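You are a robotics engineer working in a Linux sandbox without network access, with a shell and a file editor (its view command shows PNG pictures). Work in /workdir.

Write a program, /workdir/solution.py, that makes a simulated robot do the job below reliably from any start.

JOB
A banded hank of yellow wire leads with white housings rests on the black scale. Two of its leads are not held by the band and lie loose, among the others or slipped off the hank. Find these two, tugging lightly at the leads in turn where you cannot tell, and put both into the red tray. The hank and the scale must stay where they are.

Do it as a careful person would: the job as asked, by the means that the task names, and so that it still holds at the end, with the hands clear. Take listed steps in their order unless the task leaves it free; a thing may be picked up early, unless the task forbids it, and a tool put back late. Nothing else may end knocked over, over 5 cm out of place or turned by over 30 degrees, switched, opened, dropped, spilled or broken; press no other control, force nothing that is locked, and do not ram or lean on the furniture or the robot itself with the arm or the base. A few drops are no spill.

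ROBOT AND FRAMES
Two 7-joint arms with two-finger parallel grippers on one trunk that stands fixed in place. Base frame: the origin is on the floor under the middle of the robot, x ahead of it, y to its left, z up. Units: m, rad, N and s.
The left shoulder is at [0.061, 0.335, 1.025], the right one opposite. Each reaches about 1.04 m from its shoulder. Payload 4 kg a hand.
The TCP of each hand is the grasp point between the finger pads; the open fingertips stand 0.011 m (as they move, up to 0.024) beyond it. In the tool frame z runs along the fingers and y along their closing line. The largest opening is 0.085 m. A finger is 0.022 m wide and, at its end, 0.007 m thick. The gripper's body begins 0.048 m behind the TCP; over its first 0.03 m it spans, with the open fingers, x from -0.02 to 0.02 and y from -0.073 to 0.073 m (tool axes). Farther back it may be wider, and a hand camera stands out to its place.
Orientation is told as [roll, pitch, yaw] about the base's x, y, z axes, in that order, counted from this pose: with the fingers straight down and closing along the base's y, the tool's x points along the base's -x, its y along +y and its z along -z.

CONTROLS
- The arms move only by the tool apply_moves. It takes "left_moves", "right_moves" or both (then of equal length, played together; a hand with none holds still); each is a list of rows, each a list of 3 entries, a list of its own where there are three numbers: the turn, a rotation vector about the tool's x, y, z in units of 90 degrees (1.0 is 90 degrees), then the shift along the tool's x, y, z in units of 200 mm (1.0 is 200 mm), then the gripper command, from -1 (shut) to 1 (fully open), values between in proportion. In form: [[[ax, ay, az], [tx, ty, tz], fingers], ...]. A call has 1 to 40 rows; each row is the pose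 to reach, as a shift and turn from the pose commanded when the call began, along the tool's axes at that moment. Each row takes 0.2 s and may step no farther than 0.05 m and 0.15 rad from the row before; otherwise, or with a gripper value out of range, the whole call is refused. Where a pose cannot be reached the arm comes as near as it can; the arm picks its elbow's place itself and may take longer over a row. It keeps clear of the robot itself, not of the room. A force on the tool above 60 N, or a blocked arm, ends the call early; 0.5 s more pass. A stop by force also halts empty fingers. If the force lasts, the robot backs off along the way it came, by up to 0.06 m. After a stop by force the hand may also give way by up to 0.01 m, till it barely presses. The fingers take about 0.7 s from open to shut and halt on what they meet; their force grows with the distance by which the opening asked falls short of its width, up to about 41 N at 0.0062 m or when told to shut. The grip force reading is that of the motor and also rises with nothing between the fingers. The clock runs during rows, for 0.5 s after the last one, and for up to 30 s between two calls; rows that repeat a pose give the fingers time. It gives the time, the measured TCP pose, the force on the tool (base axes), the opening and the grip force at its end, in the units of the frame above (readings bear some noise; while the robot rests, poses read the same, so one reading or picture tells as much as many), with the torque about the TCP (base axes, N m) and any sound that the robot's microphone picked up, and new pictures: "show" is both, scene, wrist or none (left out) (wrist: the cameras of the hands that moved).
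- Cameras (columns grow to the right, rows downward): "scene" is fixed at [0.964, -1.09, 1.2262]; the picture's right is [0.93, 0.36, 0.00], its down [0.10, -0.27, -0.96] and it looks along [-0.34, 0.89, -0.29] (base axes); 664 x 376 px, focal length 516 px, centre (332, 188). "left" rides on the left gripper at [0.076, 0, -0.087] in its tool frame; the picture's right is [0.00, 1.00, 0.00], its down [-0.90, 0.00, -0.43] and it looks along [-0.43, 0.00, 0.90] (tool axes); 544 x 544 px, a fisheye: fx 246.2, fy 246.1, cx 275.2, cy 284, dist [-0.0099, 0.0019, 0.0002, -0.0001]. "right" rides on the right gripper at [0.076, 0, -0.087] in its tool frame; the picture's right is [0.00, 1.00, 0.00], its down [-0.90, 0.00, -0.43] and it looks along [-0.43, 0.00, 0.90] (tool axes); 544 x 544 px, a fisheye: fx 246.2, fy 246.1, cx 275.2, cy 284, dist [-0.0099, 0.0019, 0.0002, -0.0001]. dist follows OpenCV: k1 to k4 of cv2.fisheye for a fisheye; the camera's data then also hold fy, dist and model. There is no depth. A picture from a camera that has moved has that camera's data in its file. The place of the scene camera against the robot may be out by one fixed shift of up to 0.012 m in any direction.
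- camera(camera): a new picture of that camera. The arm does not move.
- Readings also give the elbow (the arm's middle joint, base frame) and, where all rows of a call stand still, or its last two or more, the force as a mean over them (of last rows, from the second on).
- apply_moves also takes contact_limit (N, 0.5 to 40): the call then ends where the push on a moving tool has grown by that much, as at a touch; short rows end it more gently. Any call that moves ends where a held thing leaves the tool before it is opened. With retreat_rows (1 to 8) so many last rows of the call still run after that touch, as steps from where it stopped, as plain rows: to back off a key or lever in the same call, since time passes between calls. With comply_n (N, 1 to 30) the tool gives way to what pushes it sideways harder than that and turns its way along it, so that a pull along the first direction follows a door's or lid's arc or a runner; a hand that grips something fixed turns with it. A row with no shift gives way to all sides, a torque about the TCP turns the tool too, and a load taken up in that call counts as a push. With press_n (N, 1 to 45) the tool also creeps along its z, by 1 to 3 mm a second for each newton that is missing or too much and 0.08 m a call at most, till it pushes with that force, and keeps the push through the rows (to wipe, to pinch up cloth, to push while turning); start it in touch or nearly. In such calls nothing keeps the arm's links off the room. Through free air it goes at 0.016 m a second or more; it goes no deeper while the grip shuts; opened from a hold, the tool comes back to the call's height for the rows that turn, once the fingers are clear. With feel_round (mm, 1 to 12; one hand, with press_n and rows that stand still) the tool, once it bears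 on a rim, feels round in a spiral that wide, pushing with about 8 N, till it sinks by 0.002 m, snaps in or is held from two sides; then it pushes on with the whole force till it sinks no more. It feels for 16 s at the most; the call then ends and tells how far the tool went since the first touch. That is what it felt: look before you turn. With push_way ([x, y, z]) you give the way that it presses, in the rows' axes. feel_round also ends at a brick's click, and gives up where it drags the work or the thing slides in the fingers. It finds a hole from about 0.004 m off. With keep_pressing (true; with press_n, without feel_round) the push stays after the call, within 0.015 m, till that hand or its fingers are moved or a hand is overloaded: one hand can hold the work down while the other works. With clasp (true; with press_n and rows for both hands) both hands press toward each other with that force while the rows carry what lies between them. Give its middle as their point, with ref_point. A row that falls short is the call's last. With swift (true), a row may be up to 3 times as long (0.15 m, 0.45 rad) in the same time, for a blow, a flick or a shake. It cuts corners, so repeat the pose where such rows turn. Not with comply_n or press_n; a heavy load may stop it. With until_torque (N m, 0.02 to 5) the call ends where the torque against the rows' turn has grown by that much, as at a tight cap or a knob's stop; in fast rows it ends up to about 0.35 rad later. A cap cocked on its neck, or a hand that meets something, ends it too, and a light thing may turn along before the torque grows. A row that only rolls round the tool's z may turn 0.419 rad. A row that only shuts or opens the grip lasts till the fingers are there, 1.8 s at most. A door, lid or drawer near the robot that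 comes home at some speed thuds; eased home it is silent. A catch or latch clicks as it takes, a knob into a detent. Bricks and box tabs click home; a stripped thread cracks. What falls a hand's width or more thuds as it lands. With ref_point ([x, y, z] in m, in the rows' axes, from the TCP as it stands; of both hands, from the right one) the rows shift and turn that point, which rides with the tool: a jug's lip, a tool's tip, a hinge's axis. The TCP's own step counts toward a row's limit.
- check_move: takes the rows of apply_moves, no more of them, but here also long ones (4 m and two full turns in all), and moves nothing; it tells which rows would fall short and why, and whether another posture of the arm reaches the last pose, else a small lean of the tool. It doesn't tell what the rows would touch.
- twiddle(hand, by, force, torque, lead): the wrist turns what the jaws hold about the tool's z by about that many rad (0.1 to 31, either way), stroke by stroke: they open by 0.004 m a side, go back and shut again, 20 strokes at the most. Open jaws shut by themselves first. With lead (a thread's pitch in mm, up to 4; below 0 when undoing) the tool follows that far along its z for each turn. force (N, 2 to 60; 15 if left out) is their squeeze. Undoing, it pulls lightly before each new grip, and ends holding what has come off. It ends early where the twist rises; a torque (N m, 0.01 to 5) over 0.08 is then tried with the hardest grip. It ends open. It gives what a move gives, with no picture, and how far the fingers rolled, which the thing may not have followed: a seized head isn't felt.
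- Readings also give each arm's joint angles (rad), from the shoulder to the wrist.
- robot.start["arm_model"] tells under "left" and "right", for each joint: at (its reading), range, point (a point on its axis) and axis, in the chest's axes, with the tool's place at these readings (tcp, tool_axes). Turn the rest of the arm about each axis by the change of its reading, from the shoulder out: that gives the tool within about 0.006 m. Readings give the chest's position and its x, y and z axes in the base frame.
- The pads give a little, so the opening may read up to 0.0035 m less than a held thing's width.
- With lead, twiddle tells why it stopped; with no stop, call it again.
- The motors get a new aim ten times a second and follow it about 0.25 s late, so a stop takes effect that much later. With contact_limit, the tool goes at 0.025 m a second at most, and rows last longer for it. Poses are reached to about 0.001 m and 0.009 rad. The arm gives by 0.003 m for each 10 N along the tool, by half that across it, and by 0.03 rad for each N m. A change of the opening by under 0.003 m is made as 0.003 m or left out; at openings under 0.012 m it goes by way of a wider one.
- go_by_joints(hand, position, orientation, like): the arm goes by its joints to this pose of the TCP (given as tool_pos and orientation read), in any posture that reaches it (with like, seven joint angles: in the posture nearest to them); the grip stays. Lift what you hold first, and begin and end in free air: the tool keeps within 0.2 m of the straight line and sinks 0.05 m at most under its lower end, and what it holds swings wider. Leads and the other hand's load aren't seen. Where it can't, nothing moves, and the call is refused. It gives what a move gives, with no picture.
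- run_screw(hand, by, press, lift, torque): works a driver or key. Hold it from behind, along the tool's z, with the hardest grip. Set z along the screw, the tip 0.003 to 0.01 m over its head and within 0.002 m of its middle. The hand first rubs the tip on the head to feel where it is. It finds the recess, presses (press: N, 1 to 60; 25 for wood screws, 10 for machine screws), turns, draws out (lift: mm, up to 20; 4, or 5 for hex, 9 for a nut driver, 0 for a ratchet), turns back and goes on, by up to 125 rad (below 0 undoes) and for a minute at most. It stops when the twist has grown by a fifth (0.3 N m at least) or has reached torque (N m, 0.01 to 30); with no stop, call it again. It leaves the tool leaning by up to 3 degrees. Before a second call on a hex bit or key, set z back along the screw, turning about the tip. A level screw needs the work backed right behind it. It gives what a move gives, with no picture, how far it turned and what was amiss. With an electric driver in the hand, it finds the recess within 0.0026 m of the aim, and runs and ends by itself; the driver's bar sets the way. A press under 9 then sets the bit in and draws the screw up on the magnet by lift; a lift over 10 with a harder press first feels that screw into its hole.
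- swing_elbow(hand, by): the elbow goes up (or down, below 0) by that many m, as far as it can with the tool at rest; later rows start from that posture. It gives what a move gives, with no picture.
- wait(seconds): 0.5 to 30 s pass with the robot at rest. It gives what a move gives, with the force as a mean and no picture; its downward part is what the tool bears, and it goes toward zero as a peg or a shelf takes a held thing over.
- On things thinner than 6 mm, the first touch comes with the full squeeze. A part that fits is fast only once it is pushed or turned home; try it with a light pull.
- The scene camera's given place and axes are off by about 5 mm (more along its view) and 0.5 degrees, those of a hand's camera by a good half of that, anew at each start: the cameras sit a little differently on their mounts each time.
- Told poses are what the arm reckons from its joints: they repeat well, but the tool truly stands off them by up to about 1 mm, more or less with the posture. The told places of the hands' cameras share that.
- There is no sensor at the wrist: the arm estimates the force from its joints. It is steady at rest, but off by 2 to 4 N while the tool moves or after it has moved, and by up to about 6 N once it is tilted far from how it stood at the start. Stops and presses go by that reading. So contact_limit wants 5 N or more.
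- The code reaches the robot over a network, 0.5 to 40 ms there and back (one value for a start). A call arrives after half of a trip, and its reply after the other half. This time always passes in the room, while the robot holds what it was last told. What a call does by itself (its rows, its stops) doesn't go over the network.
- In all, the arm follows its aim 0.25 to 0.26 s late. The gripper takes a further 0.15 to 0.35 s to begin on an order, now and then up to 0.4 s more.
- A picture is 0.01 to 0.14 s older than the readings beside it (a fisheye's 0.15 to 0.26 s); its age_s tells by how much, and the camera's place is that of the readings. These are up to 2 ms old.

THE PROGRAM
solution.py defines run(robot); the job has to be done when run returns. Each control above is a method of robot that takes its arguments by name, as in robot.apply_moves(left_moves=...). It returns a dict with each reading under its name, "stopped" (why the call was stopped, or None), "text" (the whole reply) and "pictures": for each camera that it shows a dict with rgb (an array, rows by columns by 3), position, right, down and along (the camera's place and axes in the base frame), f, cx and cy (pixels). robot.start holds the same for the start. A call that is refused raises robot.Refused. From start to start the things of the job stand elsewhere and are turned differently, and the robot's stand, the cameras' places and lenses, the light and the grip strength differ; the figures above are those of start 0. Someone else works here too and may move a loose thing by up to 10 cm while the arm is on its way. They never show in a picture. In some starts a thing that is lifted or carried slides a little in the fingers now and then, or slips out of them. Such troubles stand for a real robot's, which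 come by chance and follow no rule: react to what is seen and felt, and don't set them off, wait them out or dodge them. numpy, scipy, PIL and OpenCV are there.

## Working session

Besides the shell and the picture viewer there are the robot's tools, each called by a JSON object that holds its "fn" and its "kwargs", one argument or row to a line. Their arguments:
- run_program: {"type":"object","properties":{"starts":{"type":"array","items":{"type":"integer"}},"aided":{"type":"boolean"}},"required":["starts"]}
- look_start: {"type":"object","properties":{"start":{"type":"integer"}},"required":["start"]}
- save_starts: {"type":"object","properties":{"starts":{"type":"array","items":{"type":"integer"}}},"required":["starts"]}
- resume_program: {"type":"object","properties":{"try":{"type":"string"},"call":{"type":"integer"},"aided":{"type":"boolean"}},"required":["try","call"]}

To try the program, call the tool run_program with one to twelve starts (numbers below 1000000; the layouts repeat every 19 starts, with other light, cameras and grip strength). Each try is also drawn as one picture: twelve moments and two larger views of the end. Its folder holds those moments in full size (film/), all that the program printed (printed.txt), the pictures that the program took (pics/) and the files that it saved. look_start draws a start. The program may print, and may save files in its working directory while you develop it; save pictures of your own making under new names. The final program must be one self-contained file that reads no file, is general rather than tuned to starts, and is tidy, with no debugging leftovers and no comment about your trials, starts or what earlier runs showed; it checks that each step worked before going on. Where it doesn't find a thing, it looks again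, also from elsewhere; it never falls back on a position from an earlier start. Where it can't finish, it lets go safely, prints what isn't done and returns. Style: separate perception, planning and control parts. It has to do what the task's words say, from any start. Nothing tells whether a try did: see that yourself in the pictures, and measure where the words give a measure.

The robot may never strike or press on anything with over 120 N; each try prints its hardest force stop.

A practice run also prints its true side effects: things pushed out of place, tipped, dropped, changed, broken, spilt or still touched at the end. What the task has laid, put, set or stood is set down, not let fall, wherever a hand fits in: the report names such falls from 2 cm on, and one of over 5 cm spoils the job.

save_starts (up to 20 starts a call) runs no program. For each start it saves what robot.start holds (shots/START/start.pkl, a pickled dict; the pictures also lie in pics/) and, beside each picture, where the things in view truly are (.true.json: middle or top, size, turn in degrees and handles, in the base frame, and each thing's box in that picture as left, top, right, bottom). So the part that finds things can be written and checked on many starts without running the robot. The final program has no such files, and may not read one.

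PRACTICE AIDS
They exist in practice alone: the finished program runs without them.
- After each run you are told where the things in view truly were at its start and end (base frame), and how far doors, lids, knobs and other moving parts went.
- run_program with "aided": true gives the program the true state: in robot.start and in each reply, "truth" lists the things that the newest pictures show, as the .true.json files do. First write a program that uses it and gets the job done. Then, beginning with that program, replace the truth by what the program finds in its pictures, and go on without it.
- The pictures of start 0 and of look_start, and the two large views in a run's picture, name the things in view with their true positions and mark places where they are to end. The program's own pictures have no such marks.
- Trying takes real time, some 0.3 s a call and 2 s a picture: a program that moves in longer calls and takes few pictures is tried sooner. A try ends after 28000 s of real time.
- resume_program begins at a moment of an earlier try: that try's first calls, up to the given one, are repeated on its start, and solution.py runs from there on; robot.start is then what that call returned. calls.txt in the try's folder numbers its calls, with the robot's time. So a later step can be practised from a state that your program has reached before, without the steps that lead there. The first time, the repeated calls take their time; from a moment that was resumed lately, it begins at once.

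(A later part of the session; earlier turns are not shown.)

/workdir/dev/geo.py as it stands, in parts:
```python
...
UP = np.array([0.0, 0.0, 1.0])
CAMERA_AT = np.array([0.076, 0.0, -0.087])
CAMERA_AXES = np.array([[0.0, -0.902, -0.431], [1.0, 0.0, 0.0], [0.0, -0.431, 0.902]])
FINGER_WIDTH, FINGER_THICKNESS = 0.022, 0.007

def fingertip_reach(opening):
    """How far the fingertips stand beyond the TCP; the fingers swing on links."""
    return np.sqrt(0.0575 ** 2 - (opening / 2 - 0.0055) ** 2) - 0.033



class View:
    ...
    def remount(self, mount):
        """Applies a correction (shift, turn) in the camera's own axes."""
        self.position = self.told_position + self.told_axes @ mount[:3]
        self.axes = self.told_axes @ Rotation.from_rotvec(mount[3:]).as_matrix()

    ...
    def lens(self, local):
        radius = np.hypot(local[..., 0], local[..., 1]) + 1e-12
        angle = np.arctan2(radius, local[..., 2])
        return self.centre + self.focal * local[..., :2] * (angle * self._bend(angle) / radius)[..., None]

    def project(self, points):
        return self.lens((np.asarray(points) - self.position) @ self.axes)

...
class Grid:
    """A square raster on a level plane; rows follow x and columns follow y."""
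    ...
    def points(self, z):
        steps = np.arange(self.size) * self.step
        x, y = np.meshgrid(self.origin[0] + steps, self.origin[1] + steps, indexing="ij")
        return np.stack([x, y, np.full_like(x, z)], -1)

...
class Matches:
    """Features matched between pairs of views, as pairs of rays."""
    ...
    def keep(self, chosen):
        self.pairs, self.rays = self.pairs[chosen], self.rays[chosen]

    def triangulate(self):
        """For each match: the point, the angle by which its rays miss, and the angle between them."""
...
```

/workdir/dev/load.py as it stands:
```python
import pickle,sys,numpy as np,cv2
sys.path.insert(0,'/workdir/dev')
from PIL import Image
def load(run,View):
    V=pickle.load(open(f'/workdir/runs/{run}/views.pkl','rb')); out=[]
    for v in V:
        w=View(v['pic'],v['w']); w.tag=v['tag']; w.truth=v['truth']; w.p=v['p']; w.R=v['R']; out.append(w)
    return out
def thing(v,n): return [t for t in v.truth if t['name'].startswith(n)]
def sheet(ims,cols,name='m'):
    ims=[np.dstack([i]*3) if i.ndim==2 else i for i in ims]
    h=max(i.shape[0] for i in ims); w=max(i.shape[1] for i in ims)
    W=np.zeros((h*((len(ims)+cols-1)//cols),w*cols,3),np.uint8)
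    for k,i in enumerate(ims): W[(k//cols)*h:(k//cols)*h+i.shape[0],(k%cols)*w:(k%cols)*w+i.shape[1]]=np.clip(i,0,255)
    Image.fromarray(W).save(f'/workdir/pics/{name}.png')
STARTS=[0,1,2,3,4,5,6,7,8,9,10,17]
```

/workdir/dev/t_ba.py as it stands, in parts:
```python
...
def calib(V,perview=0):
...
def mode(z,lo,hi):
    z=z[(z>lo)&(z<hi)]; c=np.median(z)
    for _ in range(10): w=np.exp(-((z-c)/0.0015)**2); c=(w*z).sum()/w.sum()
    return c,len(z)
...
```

View /workdir/pics/m.png

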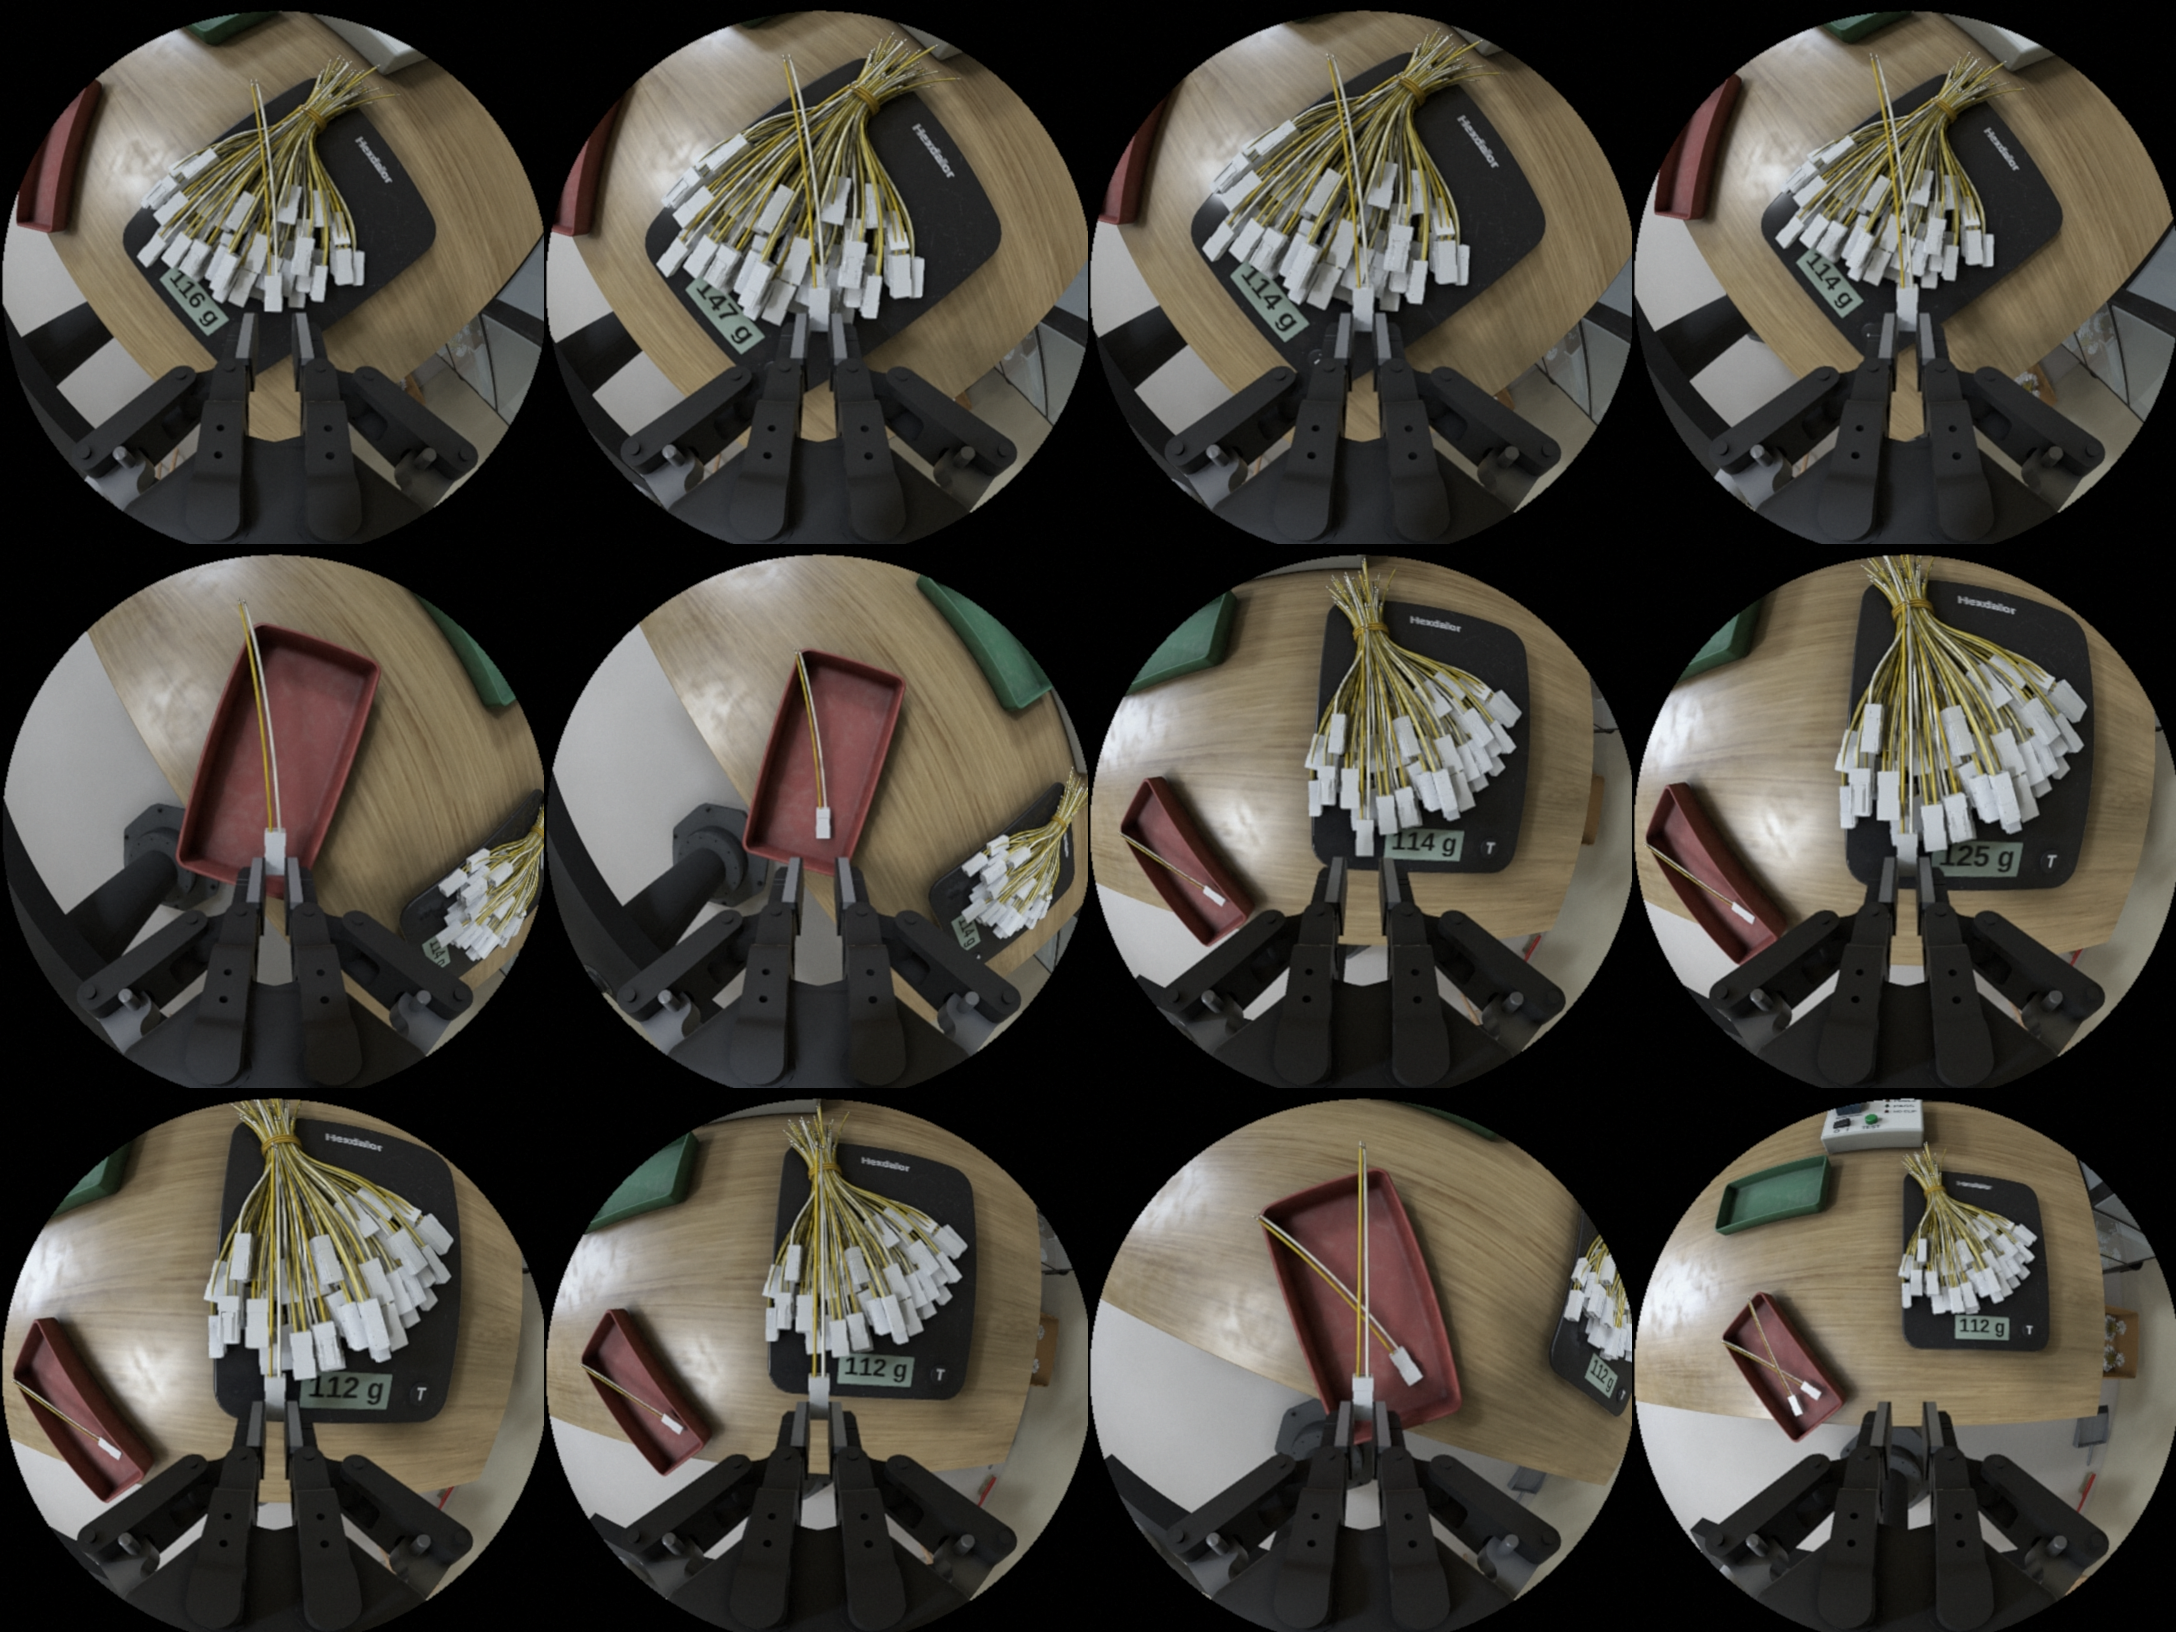

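```bash
cd /workdir/dev && cat > t_f2.py <<'E'
from load import *; from geo import *
from t_ba import calib
import os
def grad(V):
    G=[]
    for v in V:
        g=np.log(cv2.GaussianBlur(v.rgb.mean(2).astype(np.float32),(0,0),0.7)+12)
        G.append(np.hypot(cv2.Sobel(g,-1,1,0),cv2.Sobel(g,-1,0,1)))
    return np.median(G,0)
if __name__=='__main__':
  D={}
  for s in STARTS:
    A=load(f'006_start{s}',View)
    V=[v for v in A if v.tag in('over','survey')]
    m,P,miss=calib(V)
    off=np.mean([(v.told_position-v.p)@v.R for v in V],0); ax=Rotation.from_matrix([v.R.T@v.told_axes for v in V]).mean().as_matrix()
    D[s]=dict(m=m,G=grad(V),w=np.mean([v.opening for v in V]),off=off,ax=ax,f=V[0].focal,c=V[0].centre,d=V[0].dist)
    print(s,(m[:3]*1e3).round(1),np.degrees(m[3:]).round(2),off.round(4),np.degrees(Rotation.from_matrix(CAMERA_AXES.T@ax).as_rotvec()).round(2),D[s]['w'],V[0].focal,V[0].centre)
  pickle.dump(D,open('cal.pkl','wb'))
  sheet([cv2.resize(D[s]['G'][300:420,120:430],None,fx=3.2,fy=3.2,interpolation=cv2.INTER_CUBIC)*120 for s in STARTS[:6]],2)
E
python t_f2.py
```

```text
0 [ 0.5 -2.1 -2.5] [-0.11 -0.03 -0.14] [ 0.077  -0.0005 -0.0856] [ 0.09 -0.03  0.01] 0.0853 [246.2 246.1] [275.2 284. ]
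1 [-2.8 -1.2  5. ] [-0.21  0.38  0.22] [ 0.0765 -0.0008 -0.0858] [ 0.1  -0.08 -0.02] 0.0851 [246.2 246.1] [275.2 284. ]
2 [ 2.7 -1.7 -3.9] [-0.12  0.13  0.09] [ 0.0757  0.0004 -0.0862] [0.11 0.07 0.14] 0.0853 [246.2 246.1] [275.2 284. ]
3 [-0.5 -1.  -4. ] [-0.22  0.21  0.24] [ 0.0753  0.0003 -0.0859] [-0.    0.02  0.01] 0.0851 [246.2 246.1] [275.2 284. ]
4 [-2.5 -0.6  0.2] [-0.31  0.21 -0.12] [ 0.0765 -0.0007 -0.0857] [0.01 0.02 0.04] 0.0851 [246.2 246.1] [275.2 284. ]
5 [1.5 0.7 5. ] [ 0.12 -0.15  0.22] [ 0.0768  0.0002 -0.0859] [ 0.04  0.03 -0.02] 0.0851 [246.2 246.1] [275.2 284. ]
6 [-1.1 -3.  -0.8] [-0.31  0.18  0.03] [ 0.0767 -0.0005 -0.086 ] [ 0.06 -0.    0.01] 0.0853 [246.2 246.1] [275.2 284. ]
7 [ 1.7 -0.3 -3.5] [-0.04  0.18  0.25] [ 0.0759 -0.0006 -0.0861] [ 0.06  0.02 -0.03] 0.0851 [246.2 246.1] [275.2 284. ]
8 [ 3.5  4.5 -0.9] [ 0.23  0.31 -0.04] [ 0.0769 -0.0003 -0.0857] [ 0.07 -0.02  0.07] 0.08519999999999998 [246.2 246.1] [275.2 284. ]
9 [-1.4  1.2 -5. ] [-0.14 -0.02  0.47] [ 0.076   0.0008 -0.0859] [ 0.07  0.   -0.01] 0.0853 [246.2 246.1] [275.2 284. ]
10 [1.  2.1 1.7] [-0.36  0.37  0.1 ] [ 0.0762  0.0006 -0.086 ] [ 0.1  -0.08  0.02] 0.08519999999999998 [246.2 246.1] [275.2 284. ]
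17 [-0.2  1.3 -2.2] [-0.32 -0.01 -0.07] [ 0.0766  0.0007 -0.0858] [ 0.05 -0.05  0.06] 0.0851 [246.2 246.1] [275.2 284. ]
```

View /workdir/pics/m.png

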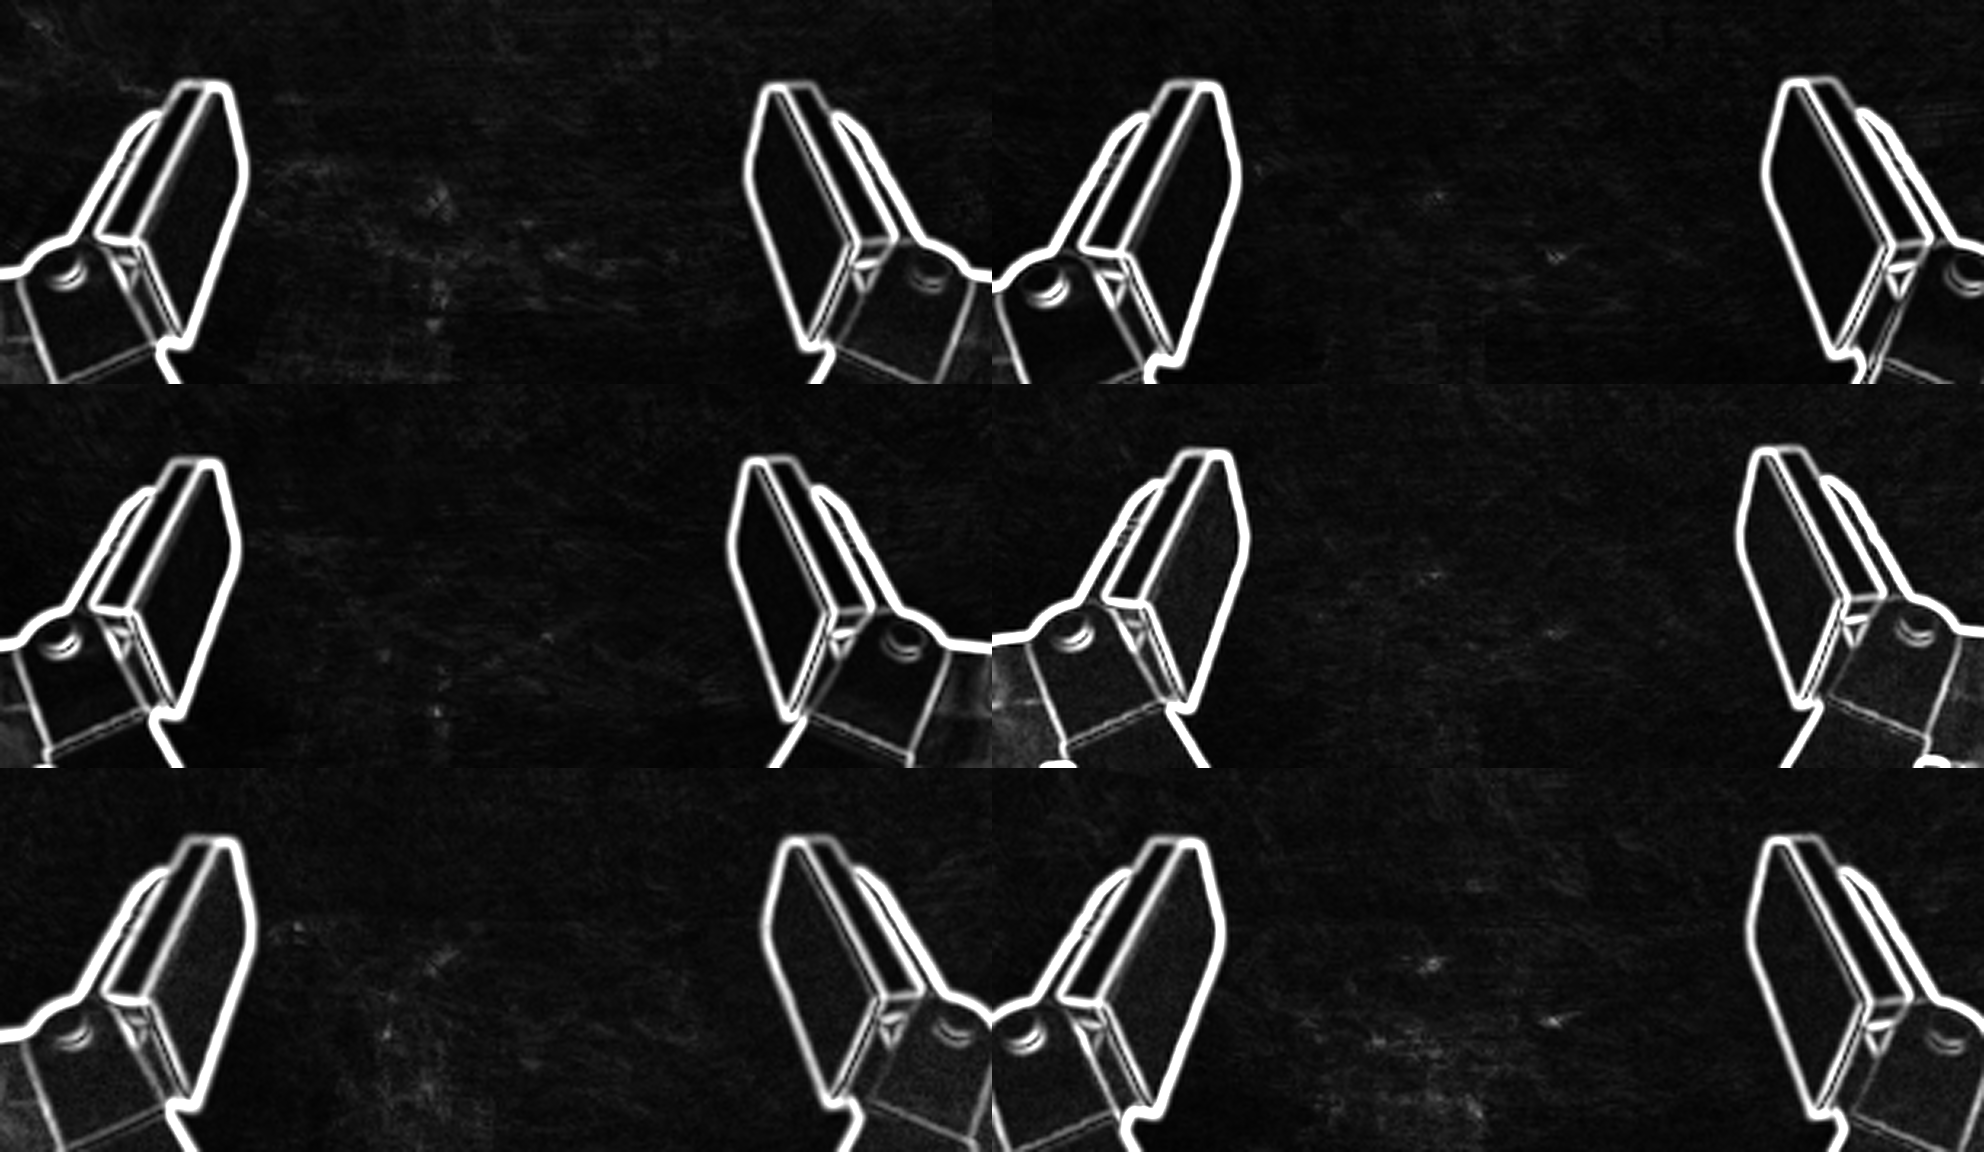

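```bash
cd /workdir/dev && cat > t_f3.py <<'E'
from load import *; from geo import *
D=pickle.load(open('cal.pkl','rb'))
v=load('006_start0',View)[0]
ims=[];out=[]
def outline(w,hw=0.011,L=0.0375,dy=0):
    t=np.linspace(0.1,0.9,12); tip=fingertip_reach(w); P=[]
    for s in(-1,1):
        y=s*(w/2+dy)
        P+=[[-hw+2*hw*k,y,tip] for k in t]+[[-hw,y,tip-L*k] for k in t]+[[hw,s*(w/2+0.007*k),tip] for k in t]+[[hw,s*(w/2+0.007*k),tip-L] for k in t]
    return np.array(P)
for s,d in D.items():
    Rm=Rotation.from_rotvec(d['m'][3:]).as_matrix(); G=d['G'].astype(float)
    P=outline(d['w']); loc=(P-CAMERA_AT)@CAMERA_AXES
    def px(t): return v.lens((loc-np.asarray(t)[...,None,:])@Rm)
    def sc(t):
        p=px(t); return -ndimage.map_coordinates(G,[p[...,1],p[...,0]],order=1).mean(-1)
    g=np.stack(np.meshgrid(*[np.arange(-8,9)*5e-4]*3),-1).reshape(-1,3)+d['m'][:3]
    t=g[np.argmin(sc(g))]; t=optimize.minimize(lambda x:sc(x/1e3),t*1e3,method='Nelder-Mead').x/1e3
    diff=CAMERA_AXES@(t-d['m'][:3]); 
    print(s,(diff*1e3).round(2),((diff-(d['off']-CAMERA_AT))*1e3).round(2),sc(t).round(2)); out.append(np.r_[diff,diff-(d['off']-CAMERA_AT)])
    im=np.dstack([cv2.resize(G[300:420,120:430],None,fx=3,fy=3,interpolation=cv2.INTER_CUBIC)*60]*3).clip(0,255).astype(np.uint8)
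    for c in px(t): cv2.circle(im,tuple(((c-[120,300]+0.5)*3-0.5).round().astype(int)),1,(255,0,0),-1)
    ims.append(im)
print((np.mean(out,0)*1e3).round(2),(np.std(out,0)*1e3).round(2))
sheet(ims[:4],2)
E
python t_f3.py
```

```text
0 [-0.2  -0.11  2.15] [-1.18  0.39  0.74] -1.81
1 [-0.38  0.18  1.24] [-0.86  0.99  0.05] -1.98
2 [-0.15 -0.33  0.79] [ 0.17 -0.68 -0.04] -1.88
3 [-0.55 -0.24  0.53] [ 0.13 -0.57 -0.54] -2.2
4 [-0.83  0.1   2.  ] [-1.29  0.83  0.69] -1.67
5 [-0.33 -0.2   0.76] [-1.15 -0.41 -0.3 ] -1.83
6 [-0.3  -0.19 -0.1 ] [-0.98  0.31 -1.12] -1.84
7 [-0.54  0.44  0.93] [-0.4   1.03  0.03] -1.71
8 [-0.58  0.29  3.79] [-1.47  0.56  2.47] -1.7
9 [-0.36  0.32  1.8 ] [-0.37 -0.52  0.69] -1.62
10 [0.06 0.24 1.66] [-0.1  -0.37  0.69] -2.0
17 [-0.69 -0.03 -0.13] [-1.26 -0.76 -1.37] -1.99
[-0.4   0.04  1.29 -0.73  0.07  0.17] [0.24 0.25 1.04 0.56 0.66 0.97]
```

View /workdir/pics/m.png

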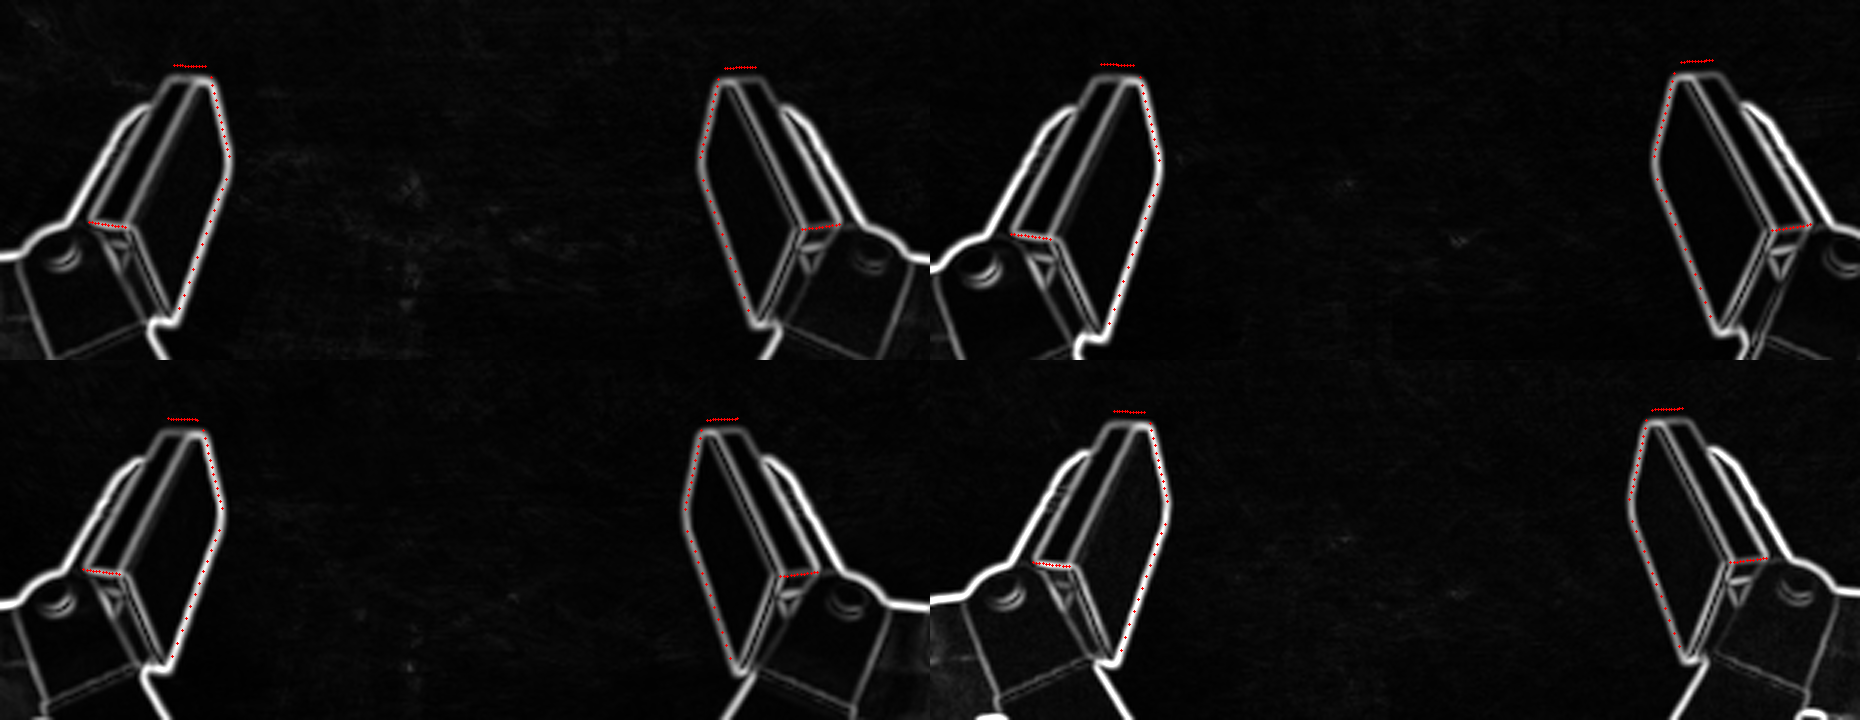

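```bash
cd /workdir/dev && cat > t_f4.py <<'E'
from load import *; from geo import *
from t_ba import mode
D=pickle.load(open('cal.pkl','rb'))
def outline(w,hw=0.011,L=0.0375,dy=0):
    t=np.linspace(0.1,0.9,12); tip=fingertip_reach(w); P=[]
    for s in(-1,1):
        y=s*(w/2+dy)
        P+=[[-hw+2*hw*k*0.85,y,tip] for k in t]+[[-hw,y,tip-L*k] for k in t]+[[hw,s*(w/2+0.007*k),tip-L] for k in t]
    return np.array(P)
out=[]
for s,d in D.items():
    A=load(f'006_start{s}',View); V=[v for v in A if v.tag in('over','survey')]; v=V[0]
    M=Matches(V); P,miss,sp=M.triangulate(); M.keep((abs(miss)<0.04)&(sp>0.15))
    m=d['m'].copy(); G=d['G'].astype(float)
    for it in range(2):
        Rm=Rotation.from_rotvec(m[3:]).as_matrix()
        loc=(outline(0.085)-CAMERA_AT)@CAMERA_AXES
        def px(t): return v.lens((loc-np.asarray(t)[...,None,:])@Rm)
        def sc(t):
            p=px(t); return -ndimage.map_coordinates(G,[p[...,1],p[...,0]],order=1).mean(-1)
        g=np.stack(np.meshgrid(*[np.arange(-8,9)*5e-4]*3),-1).reshape(-1,3)+m[:3]
        t=g[np.argmin(sc(g))]; t=optimize.minimize(lambda x:sc(x/1e3),t*1e3,method='Nelder-Mead').x/1e3
        def res(x):
            for w in V: w.remount(x/1e3)
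            e=M.triangulate()[1]/0.0015
            return np.r_[np.sign(e)*np.sqrt(np.log1p(e*e)),((x[:3]/1e3-t)@CAMERA_AXES.T)/[3e-4,3e-4,5e-5]]
        x=optimize.least_squares(res,m*1e3).x; res(x); m=x/1e3
    P,miss,sp=M.triangulate(); P=P[abs(miss)<0.003]
    c=np.array(thing(V[2],'parts scale')[0]['centre']); on=(abs(P-c)[:,:2]<[0.11,0.085]).all(1); near=np.linalg.norm(P-c,axis=1)<0.3
    r=np.r_[CAMERA_AXES@(t-m[:3]),mode(P[near&~on,2],0.745,0.755)[0]-0.75,mode(P[on,2],0.764,0.772)[0]-0.768]*1e3
    print(s,r.round(2),(np.median(abs(miss))*246).round(2)); out.append(r); d['m2']=m
print(np.mean(out,0).round(2),np.std(out,0).round(2))
pickle.dump(D,open('cal.pkl','wb'))
E
python t_f4.py
```

```text
0 [-0.7  -0.13  0.02 -1.99 -2.11] 0.35
1 [-0.48  0.15  0.01 -2.08 -1.74] 0.34
2 [-0.43 -0.35  0.02 -2.12 -1.98] 0.32
3 [-0.59 -0.23  0.01 -1.61 -1.07] 0.38
4 [-0.79  0.02  0.04 -2.43 -1.76] 0.44
5 [-0.46 -0.23  0.01 -1.72 -1.31] 0.39
6 [-0.62 -0.18  0.   -1.09 -1.38] 0.4
7 [-0.7   0.36  0.02 -1.68 -1.64] 0.36
8 [-0.91  0.22  0.03 -1.92 -1.55] 0.35
9 [-0.7   0.21  0.06 -1.   -0.55] 0.39
10 [-0.12  0.07  0.04 -2.18 -1.75] 0.4
17 [-0.75 -0.06  0.   -1.79 -0.92] 0.37
[-0.6  -0.01  0.02 -1.8  -1.48] [0.2  0.21 0.02 0.41 0.44]
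```

```bash
cd /workdir/dev && sed -i 's/CAMERA_AT = np.array(\[0.076, 0.0, -0.087\])/CAMERA_AT = np.array([0.076, 0.0, -0.0857])/' geo.py && cat >> geo.py <<'E'


def pad_shift(views, mount):
    """The camera's shift on its mount that lays the open pads' outline on their edges in the pictures."""
    slopes = []
    for view in views:
        grey = np.log(cv2.GaussianBlur(view.rgb.mean(2), (0, 0), 0.7) + 12)
        slopes.append(np.hypot(cv2.Sobel(grey, -1, 1, 0), cv2.Sobel(grey, -1, 0, 1)))
    edges = np.median(slopes, 0)
    half, gap, tip = FINGER_WIDTH / 2 - 0.0005, OPEN / 2, fingertip_reach(OPEN)
    root = tip - PAD_LENGTH
    lines = [([-half, gap, tip], [0.7 * half, gap, tip]), ([-half, gap, tip], [-half, gap, root]),
             ([FINGER_WIDTH / 2, gap, root], [FINGER_WIDTH / 2, gap + FINGER_THICKNESS, root])]
    outline = np.concatenate([np.linspace(a, b, 14)[1:-1] * [1, side, 1] for a, b in lines for side in (-1, 1)])
    local, turn = (outline - CAMERA_AT) @ CAMERA_AXES, Rotation.from_rotvec(mount[3:]).as_matrix()

    def misfit(shift_mm):
        pixels = views[0].lens((local - shift_mm[..., None, :] / 1000) @ turn)
        return -ndimage.map_coordinates(edges, [pixels[..., 1], pixels[..., 0]], order=1).mean(-1)

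    shifts = mount[:3] * 1000 + np.array(list(itertools.product(np.arange(-5, 5.1, 0.5), repeat=3)))
    return optimize.minimize(misfit, shifts[np.argmin(misfit(shifts))], method="Nelder-Mead").x / 1000


def calibrate(views):
    """Finds how the camera truly sits on its mount, from shared features and from the open fingers."""
    matches = Matches(views)
    _, miss, spread = matches.triangulate()
    matches.keep((abs(miss) < 0.04) & (spread > 0.15))

    def residuals(mount_mm, shift, trust):
        for view in views:
            view.remount(mount_mm / 1000)
        miss = matches.triangulate()[1] / 0.0015
        off = CAMERA_AXES @ (mount_mm[:3] / 1000 - shift)
        return np.r_[np.sign(miss) * np.sqrt(np.log1p(miss ** 2)), off / trust, mount_mm[3:] / 6]

    mount = optimize.least_squares(residuals, np.zeros(6), args=(np.zeros(3), 0.003)).x
    for _ in range(2):
        shift = pad_shift([v for v in views if v.opening > OPEN - 0.002], mount / 1000)
        mount = optimize.least_squares(residuals, mount, args=(shift, np.array([3e-4, 3e-4, 5e-5]))).x
    return mount / 1000
E
sed -i 's/^FINGER_WIDTH, FINGER_THICKNESS = 0.022, 0.007/FINGER_WIDTH, FINGER_THICKNESS, PAD_LENGTH, OPEN = 0.022, 0.007, 0.0375, 0.085/' geo.py
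cat > t_c.py <<'E'
from load import *; from geo import *
from t_ba import mode
D={}
for s in STARTS:
    A=load(f'006_start{s}',View); V=[v for v in A if v.tag in('over','survey')]
    m=calibrate(V); D[s]=m
    for v in V: v.remount(m)
    P,miss,sp=Matches(V).triangulate(); P=P[(abs(miss)<0.003)&(sp>0.15)]
    c=np.array(thing(V[2],'parts scale')[0]['centre']); on=(abs(P-c)[:,:2]<[0.11,0.085]).all(1); near=np.linalg.norm(P-c,axis=1)<0.3
    print(s,(np.r_[m,mode(P[near&~on,2],0.745,0.755)[0]-0.75,mode(P[on,2],0.764,0.772)[0]-0.768]*1e3).round(1))
pickle.dump(D,open('mounts.pkl','wb'))
E
time python t_c.py
cat > t_m.py <<'E'
from load import *; from geo import *
import time
MO=pickle.load(open('mounts.pkl','rb'))
def get(s):
    A=load(f'006_start{s}',View)
    for v in A: v.remount(MO[s])
    return A
def maps(grid,view,z):
    k=10; n=(grid.size+k-1)//k+2
    st=((np.arange(n)-1)*k+(k-1)/2)*grid.step
    x,y=np.meshgrid(grid.origin[0]+st,grid.origin[1]+st,indexing='ij')
    p=view.project(np.stack([x,y,np.full_like(x,z)],-1)).astype(np.float32)
    return cv2.resize(p,None,fx=k,fy=k)[k:k+grid.size,k:k+grid.size]
def feat(v):
    f=np.sqrt(v.rgb.astype(np.float32)/255); l=f.mean(2)
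    y=(f[...,0]+f[...,1])/2-f[...,2]
    return np.dstack([l-cv2.GaussianBlur(l,(0,0),4),y*0.7,l*0.4,v.clear.astype(np.float32)])
def sweep(V,grid,zs):
    F=[feat(v) for v in V]
    pairs=[(i,j) for i,j in itertools.combinations(range(len(V)),2) if np.linalg.norm(V[i].position-V[j].position)<0.095]
    print(len(pairs))
    C=[]
    for z in zs:
        W=[cv2.remap(f,maps(grid,v,z),None,cv2.INTER_LINEAR) for f,v in zip(F,V)]
        ok=[(w[...,3]>0.99).astype(np.float32) for w in W]
        num=np.zeros((grid.size,)*2,np.float32); den=num+1
        for i,j in pairs:
            d=cv2.transform(cv2.absdiff(W[i],W[j]),np.ones((1,4),np.float32))
            d=cv2.blur(d,(3,3)); o=ok[i]*ok[j]
            num+=o*np.maximum(1-d/0.1,0); den+=o
        C.append(num/den)
    return np.array(C)
if __name__=='__main__':
  s=int(sys.argv[1]); A=get(s); V=[v for v in A if v.tag=='survey']
  c=np.array(thing(A[2],'parts scale')[0]['centre'])
  grid=Grid(c+[0.02,0.01,0],0.125,0.0005); zs=np.arange(0.748,0.815,0.001)
  t=time.time(); C=sweep(V,grid,zs); print(time.time()-t)
  S=ndimage.gaussian_filter(C,(0.7,1.5,1.5)); H=zs[S.argmax(0)]
  P=grid.points(0); P[...,2]=H
  ims=np.array([cv2.remap(v.rgb,v.project(P).astype(np.float32),None,1) for v in V]).astype(float)
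  ok=np.array([cv2.remap(v.clear,v.project(P).astype(np.float32),None,0) for v in V])
  ims[ok==0]=np.nan; O=np.nan_to_num(np.nanmedian(ims,0))
  Hc=cv2.applyColorMap(((H-0.748)/0.066*255).astype(np.uint8),cv2.COLORMAP_TURBO)[...,::-1]
  sheet([cv2.resize(np.ascontiguousarray(i[::-1,::-1]),None,fx=2,fy=2) for i in (O,Hc)],2)
E
python t_m.py 0
```

```text
0 [ 0.5 -2.7 -1.5 -3.5 -0.6 -2.4 -0.5 -0.6]
1 [-2.7 -1.1  4.9 -3.3  6.6  3.7 -0.6 -0.2]
2 [ 2.7 -1.5 -4.3 -1.6  2.3  1.6 -0.8 -0.4]
3 [-0.5 -0.4 -4.7 -2.4  3.7  4.2 -0.5  0.4]
4 [-2.5 -0.7  0.8 -5.6  3.6 -2.1 -1.4 -0.2]
5 [ 1.5  1.1  4.4  2.8 -2.4  3.9 -0.1  0.3]
6 [-1.1 -2.2 -1.9 -3.6  3.3  0.5  0.4  0.1]
7 [ 1.8 -0.  -3.8 -0.2  2.9  4.1 -0.3 -0.2]
8 [ 3.5  3.   1.5  0.6  5.  -0.7 -0.6 -0.2]
9 [-1.4  0.9 -4.3 -2.8 -0.4  8.4  0.5  0.9]
10 [ 1.   1.9  2.1 -6.8  6.4  1.8 -0.9 -0.2]
17 [-0.3  2.1 -3.6 -3.9  0.2 -1.5 -0.2  0.8]
19
6.809152364730835
real	0m47.922s
user	0m58.425s
sys	0m2.566s
```

View /workdir/pics/m.png

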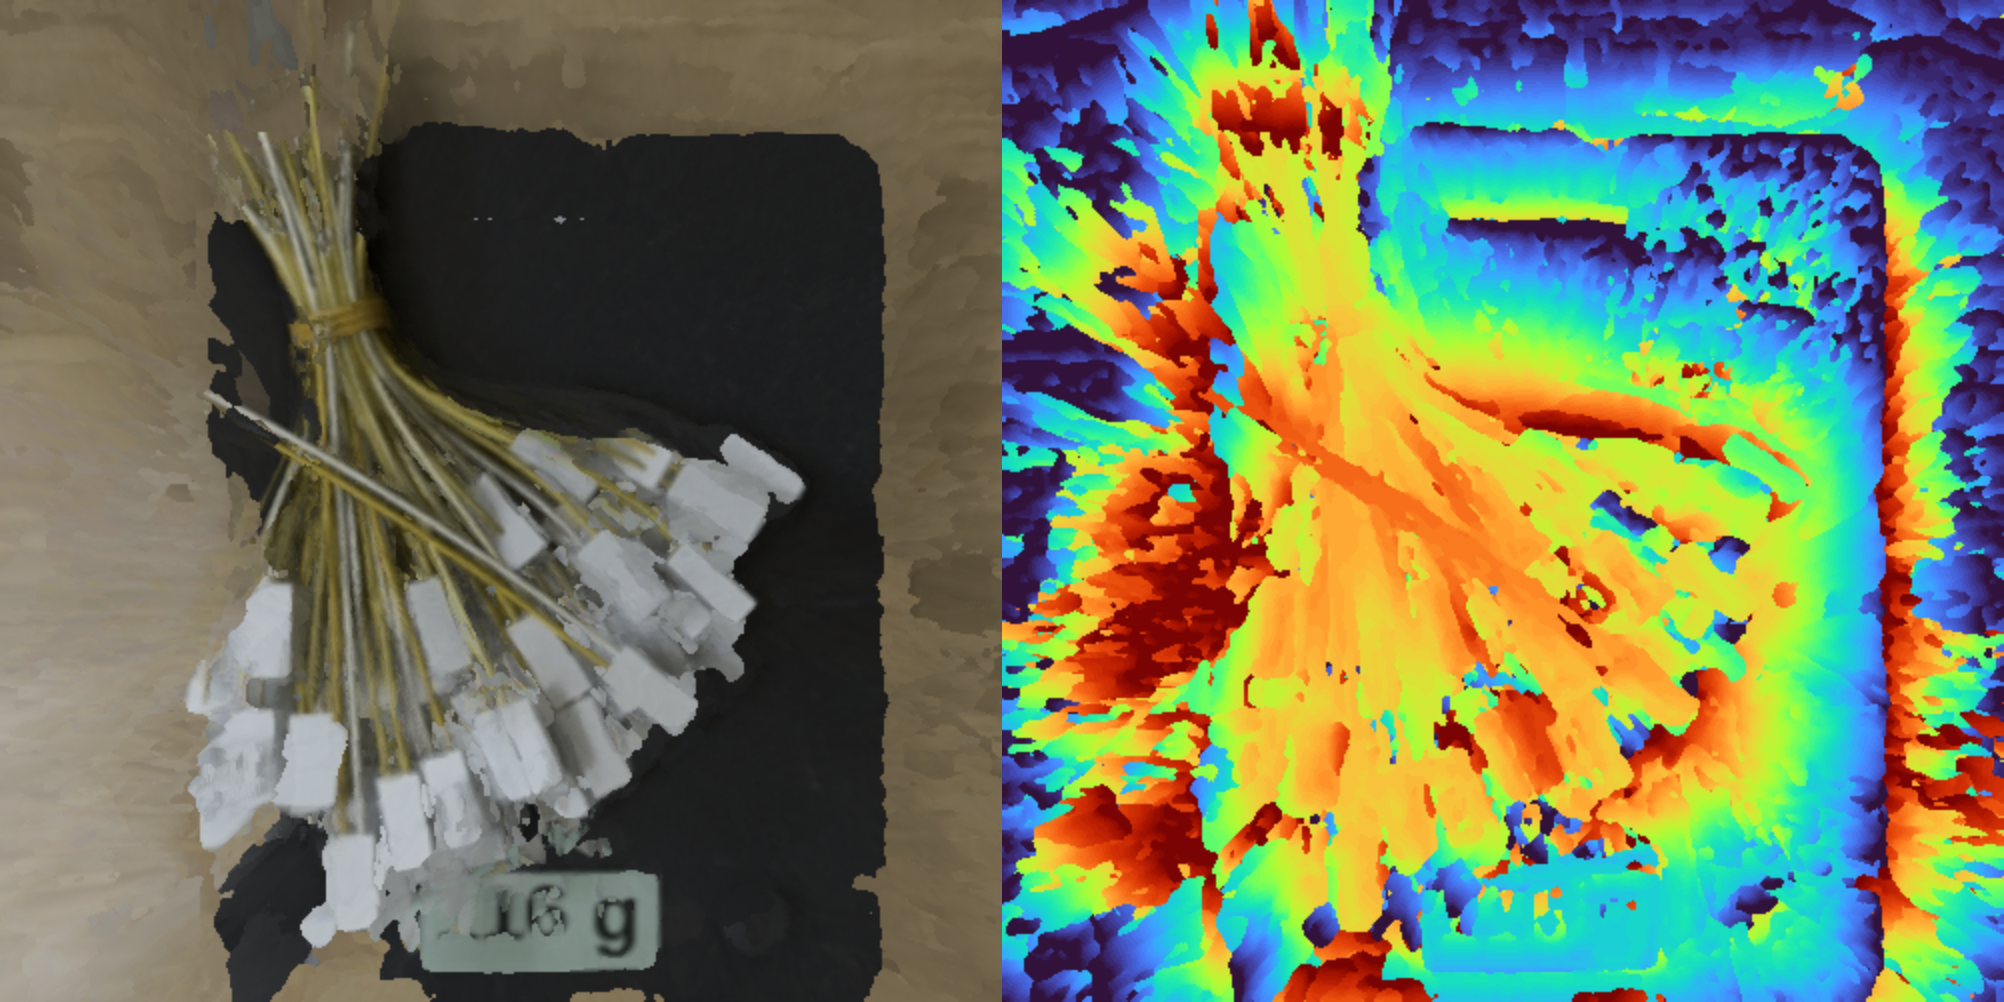

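```bash
cd /workdir/dev && cat > t_r.py <<'E'
from t_m import *
def refocus(V,grid,z):
    S=sum(cv2.remap(np.dstack([v.rgb*v.clear[...,None],v.clear]).astype(np.float32),maps(grid,v,z),None,1) for v in V)
    return S[...,:3]/(S[...,3:]+1e-3)
if __name__=='__main__':
  ims=[]
  for s in STARTS:
    A=get(s); V=[v for v in A if v.tag=='survey']
    c=np.array(thing(A[2],'parts scale')[0]['centre'])
    grid=Grid(c+[0.005,0.01,0],0.1,0.0004)
    ims.append(refocus(V,grid,0.7945)[::-1,::-1])
  sheet(ims,4)
E
python t_r.py
```

```text
(no output)
```

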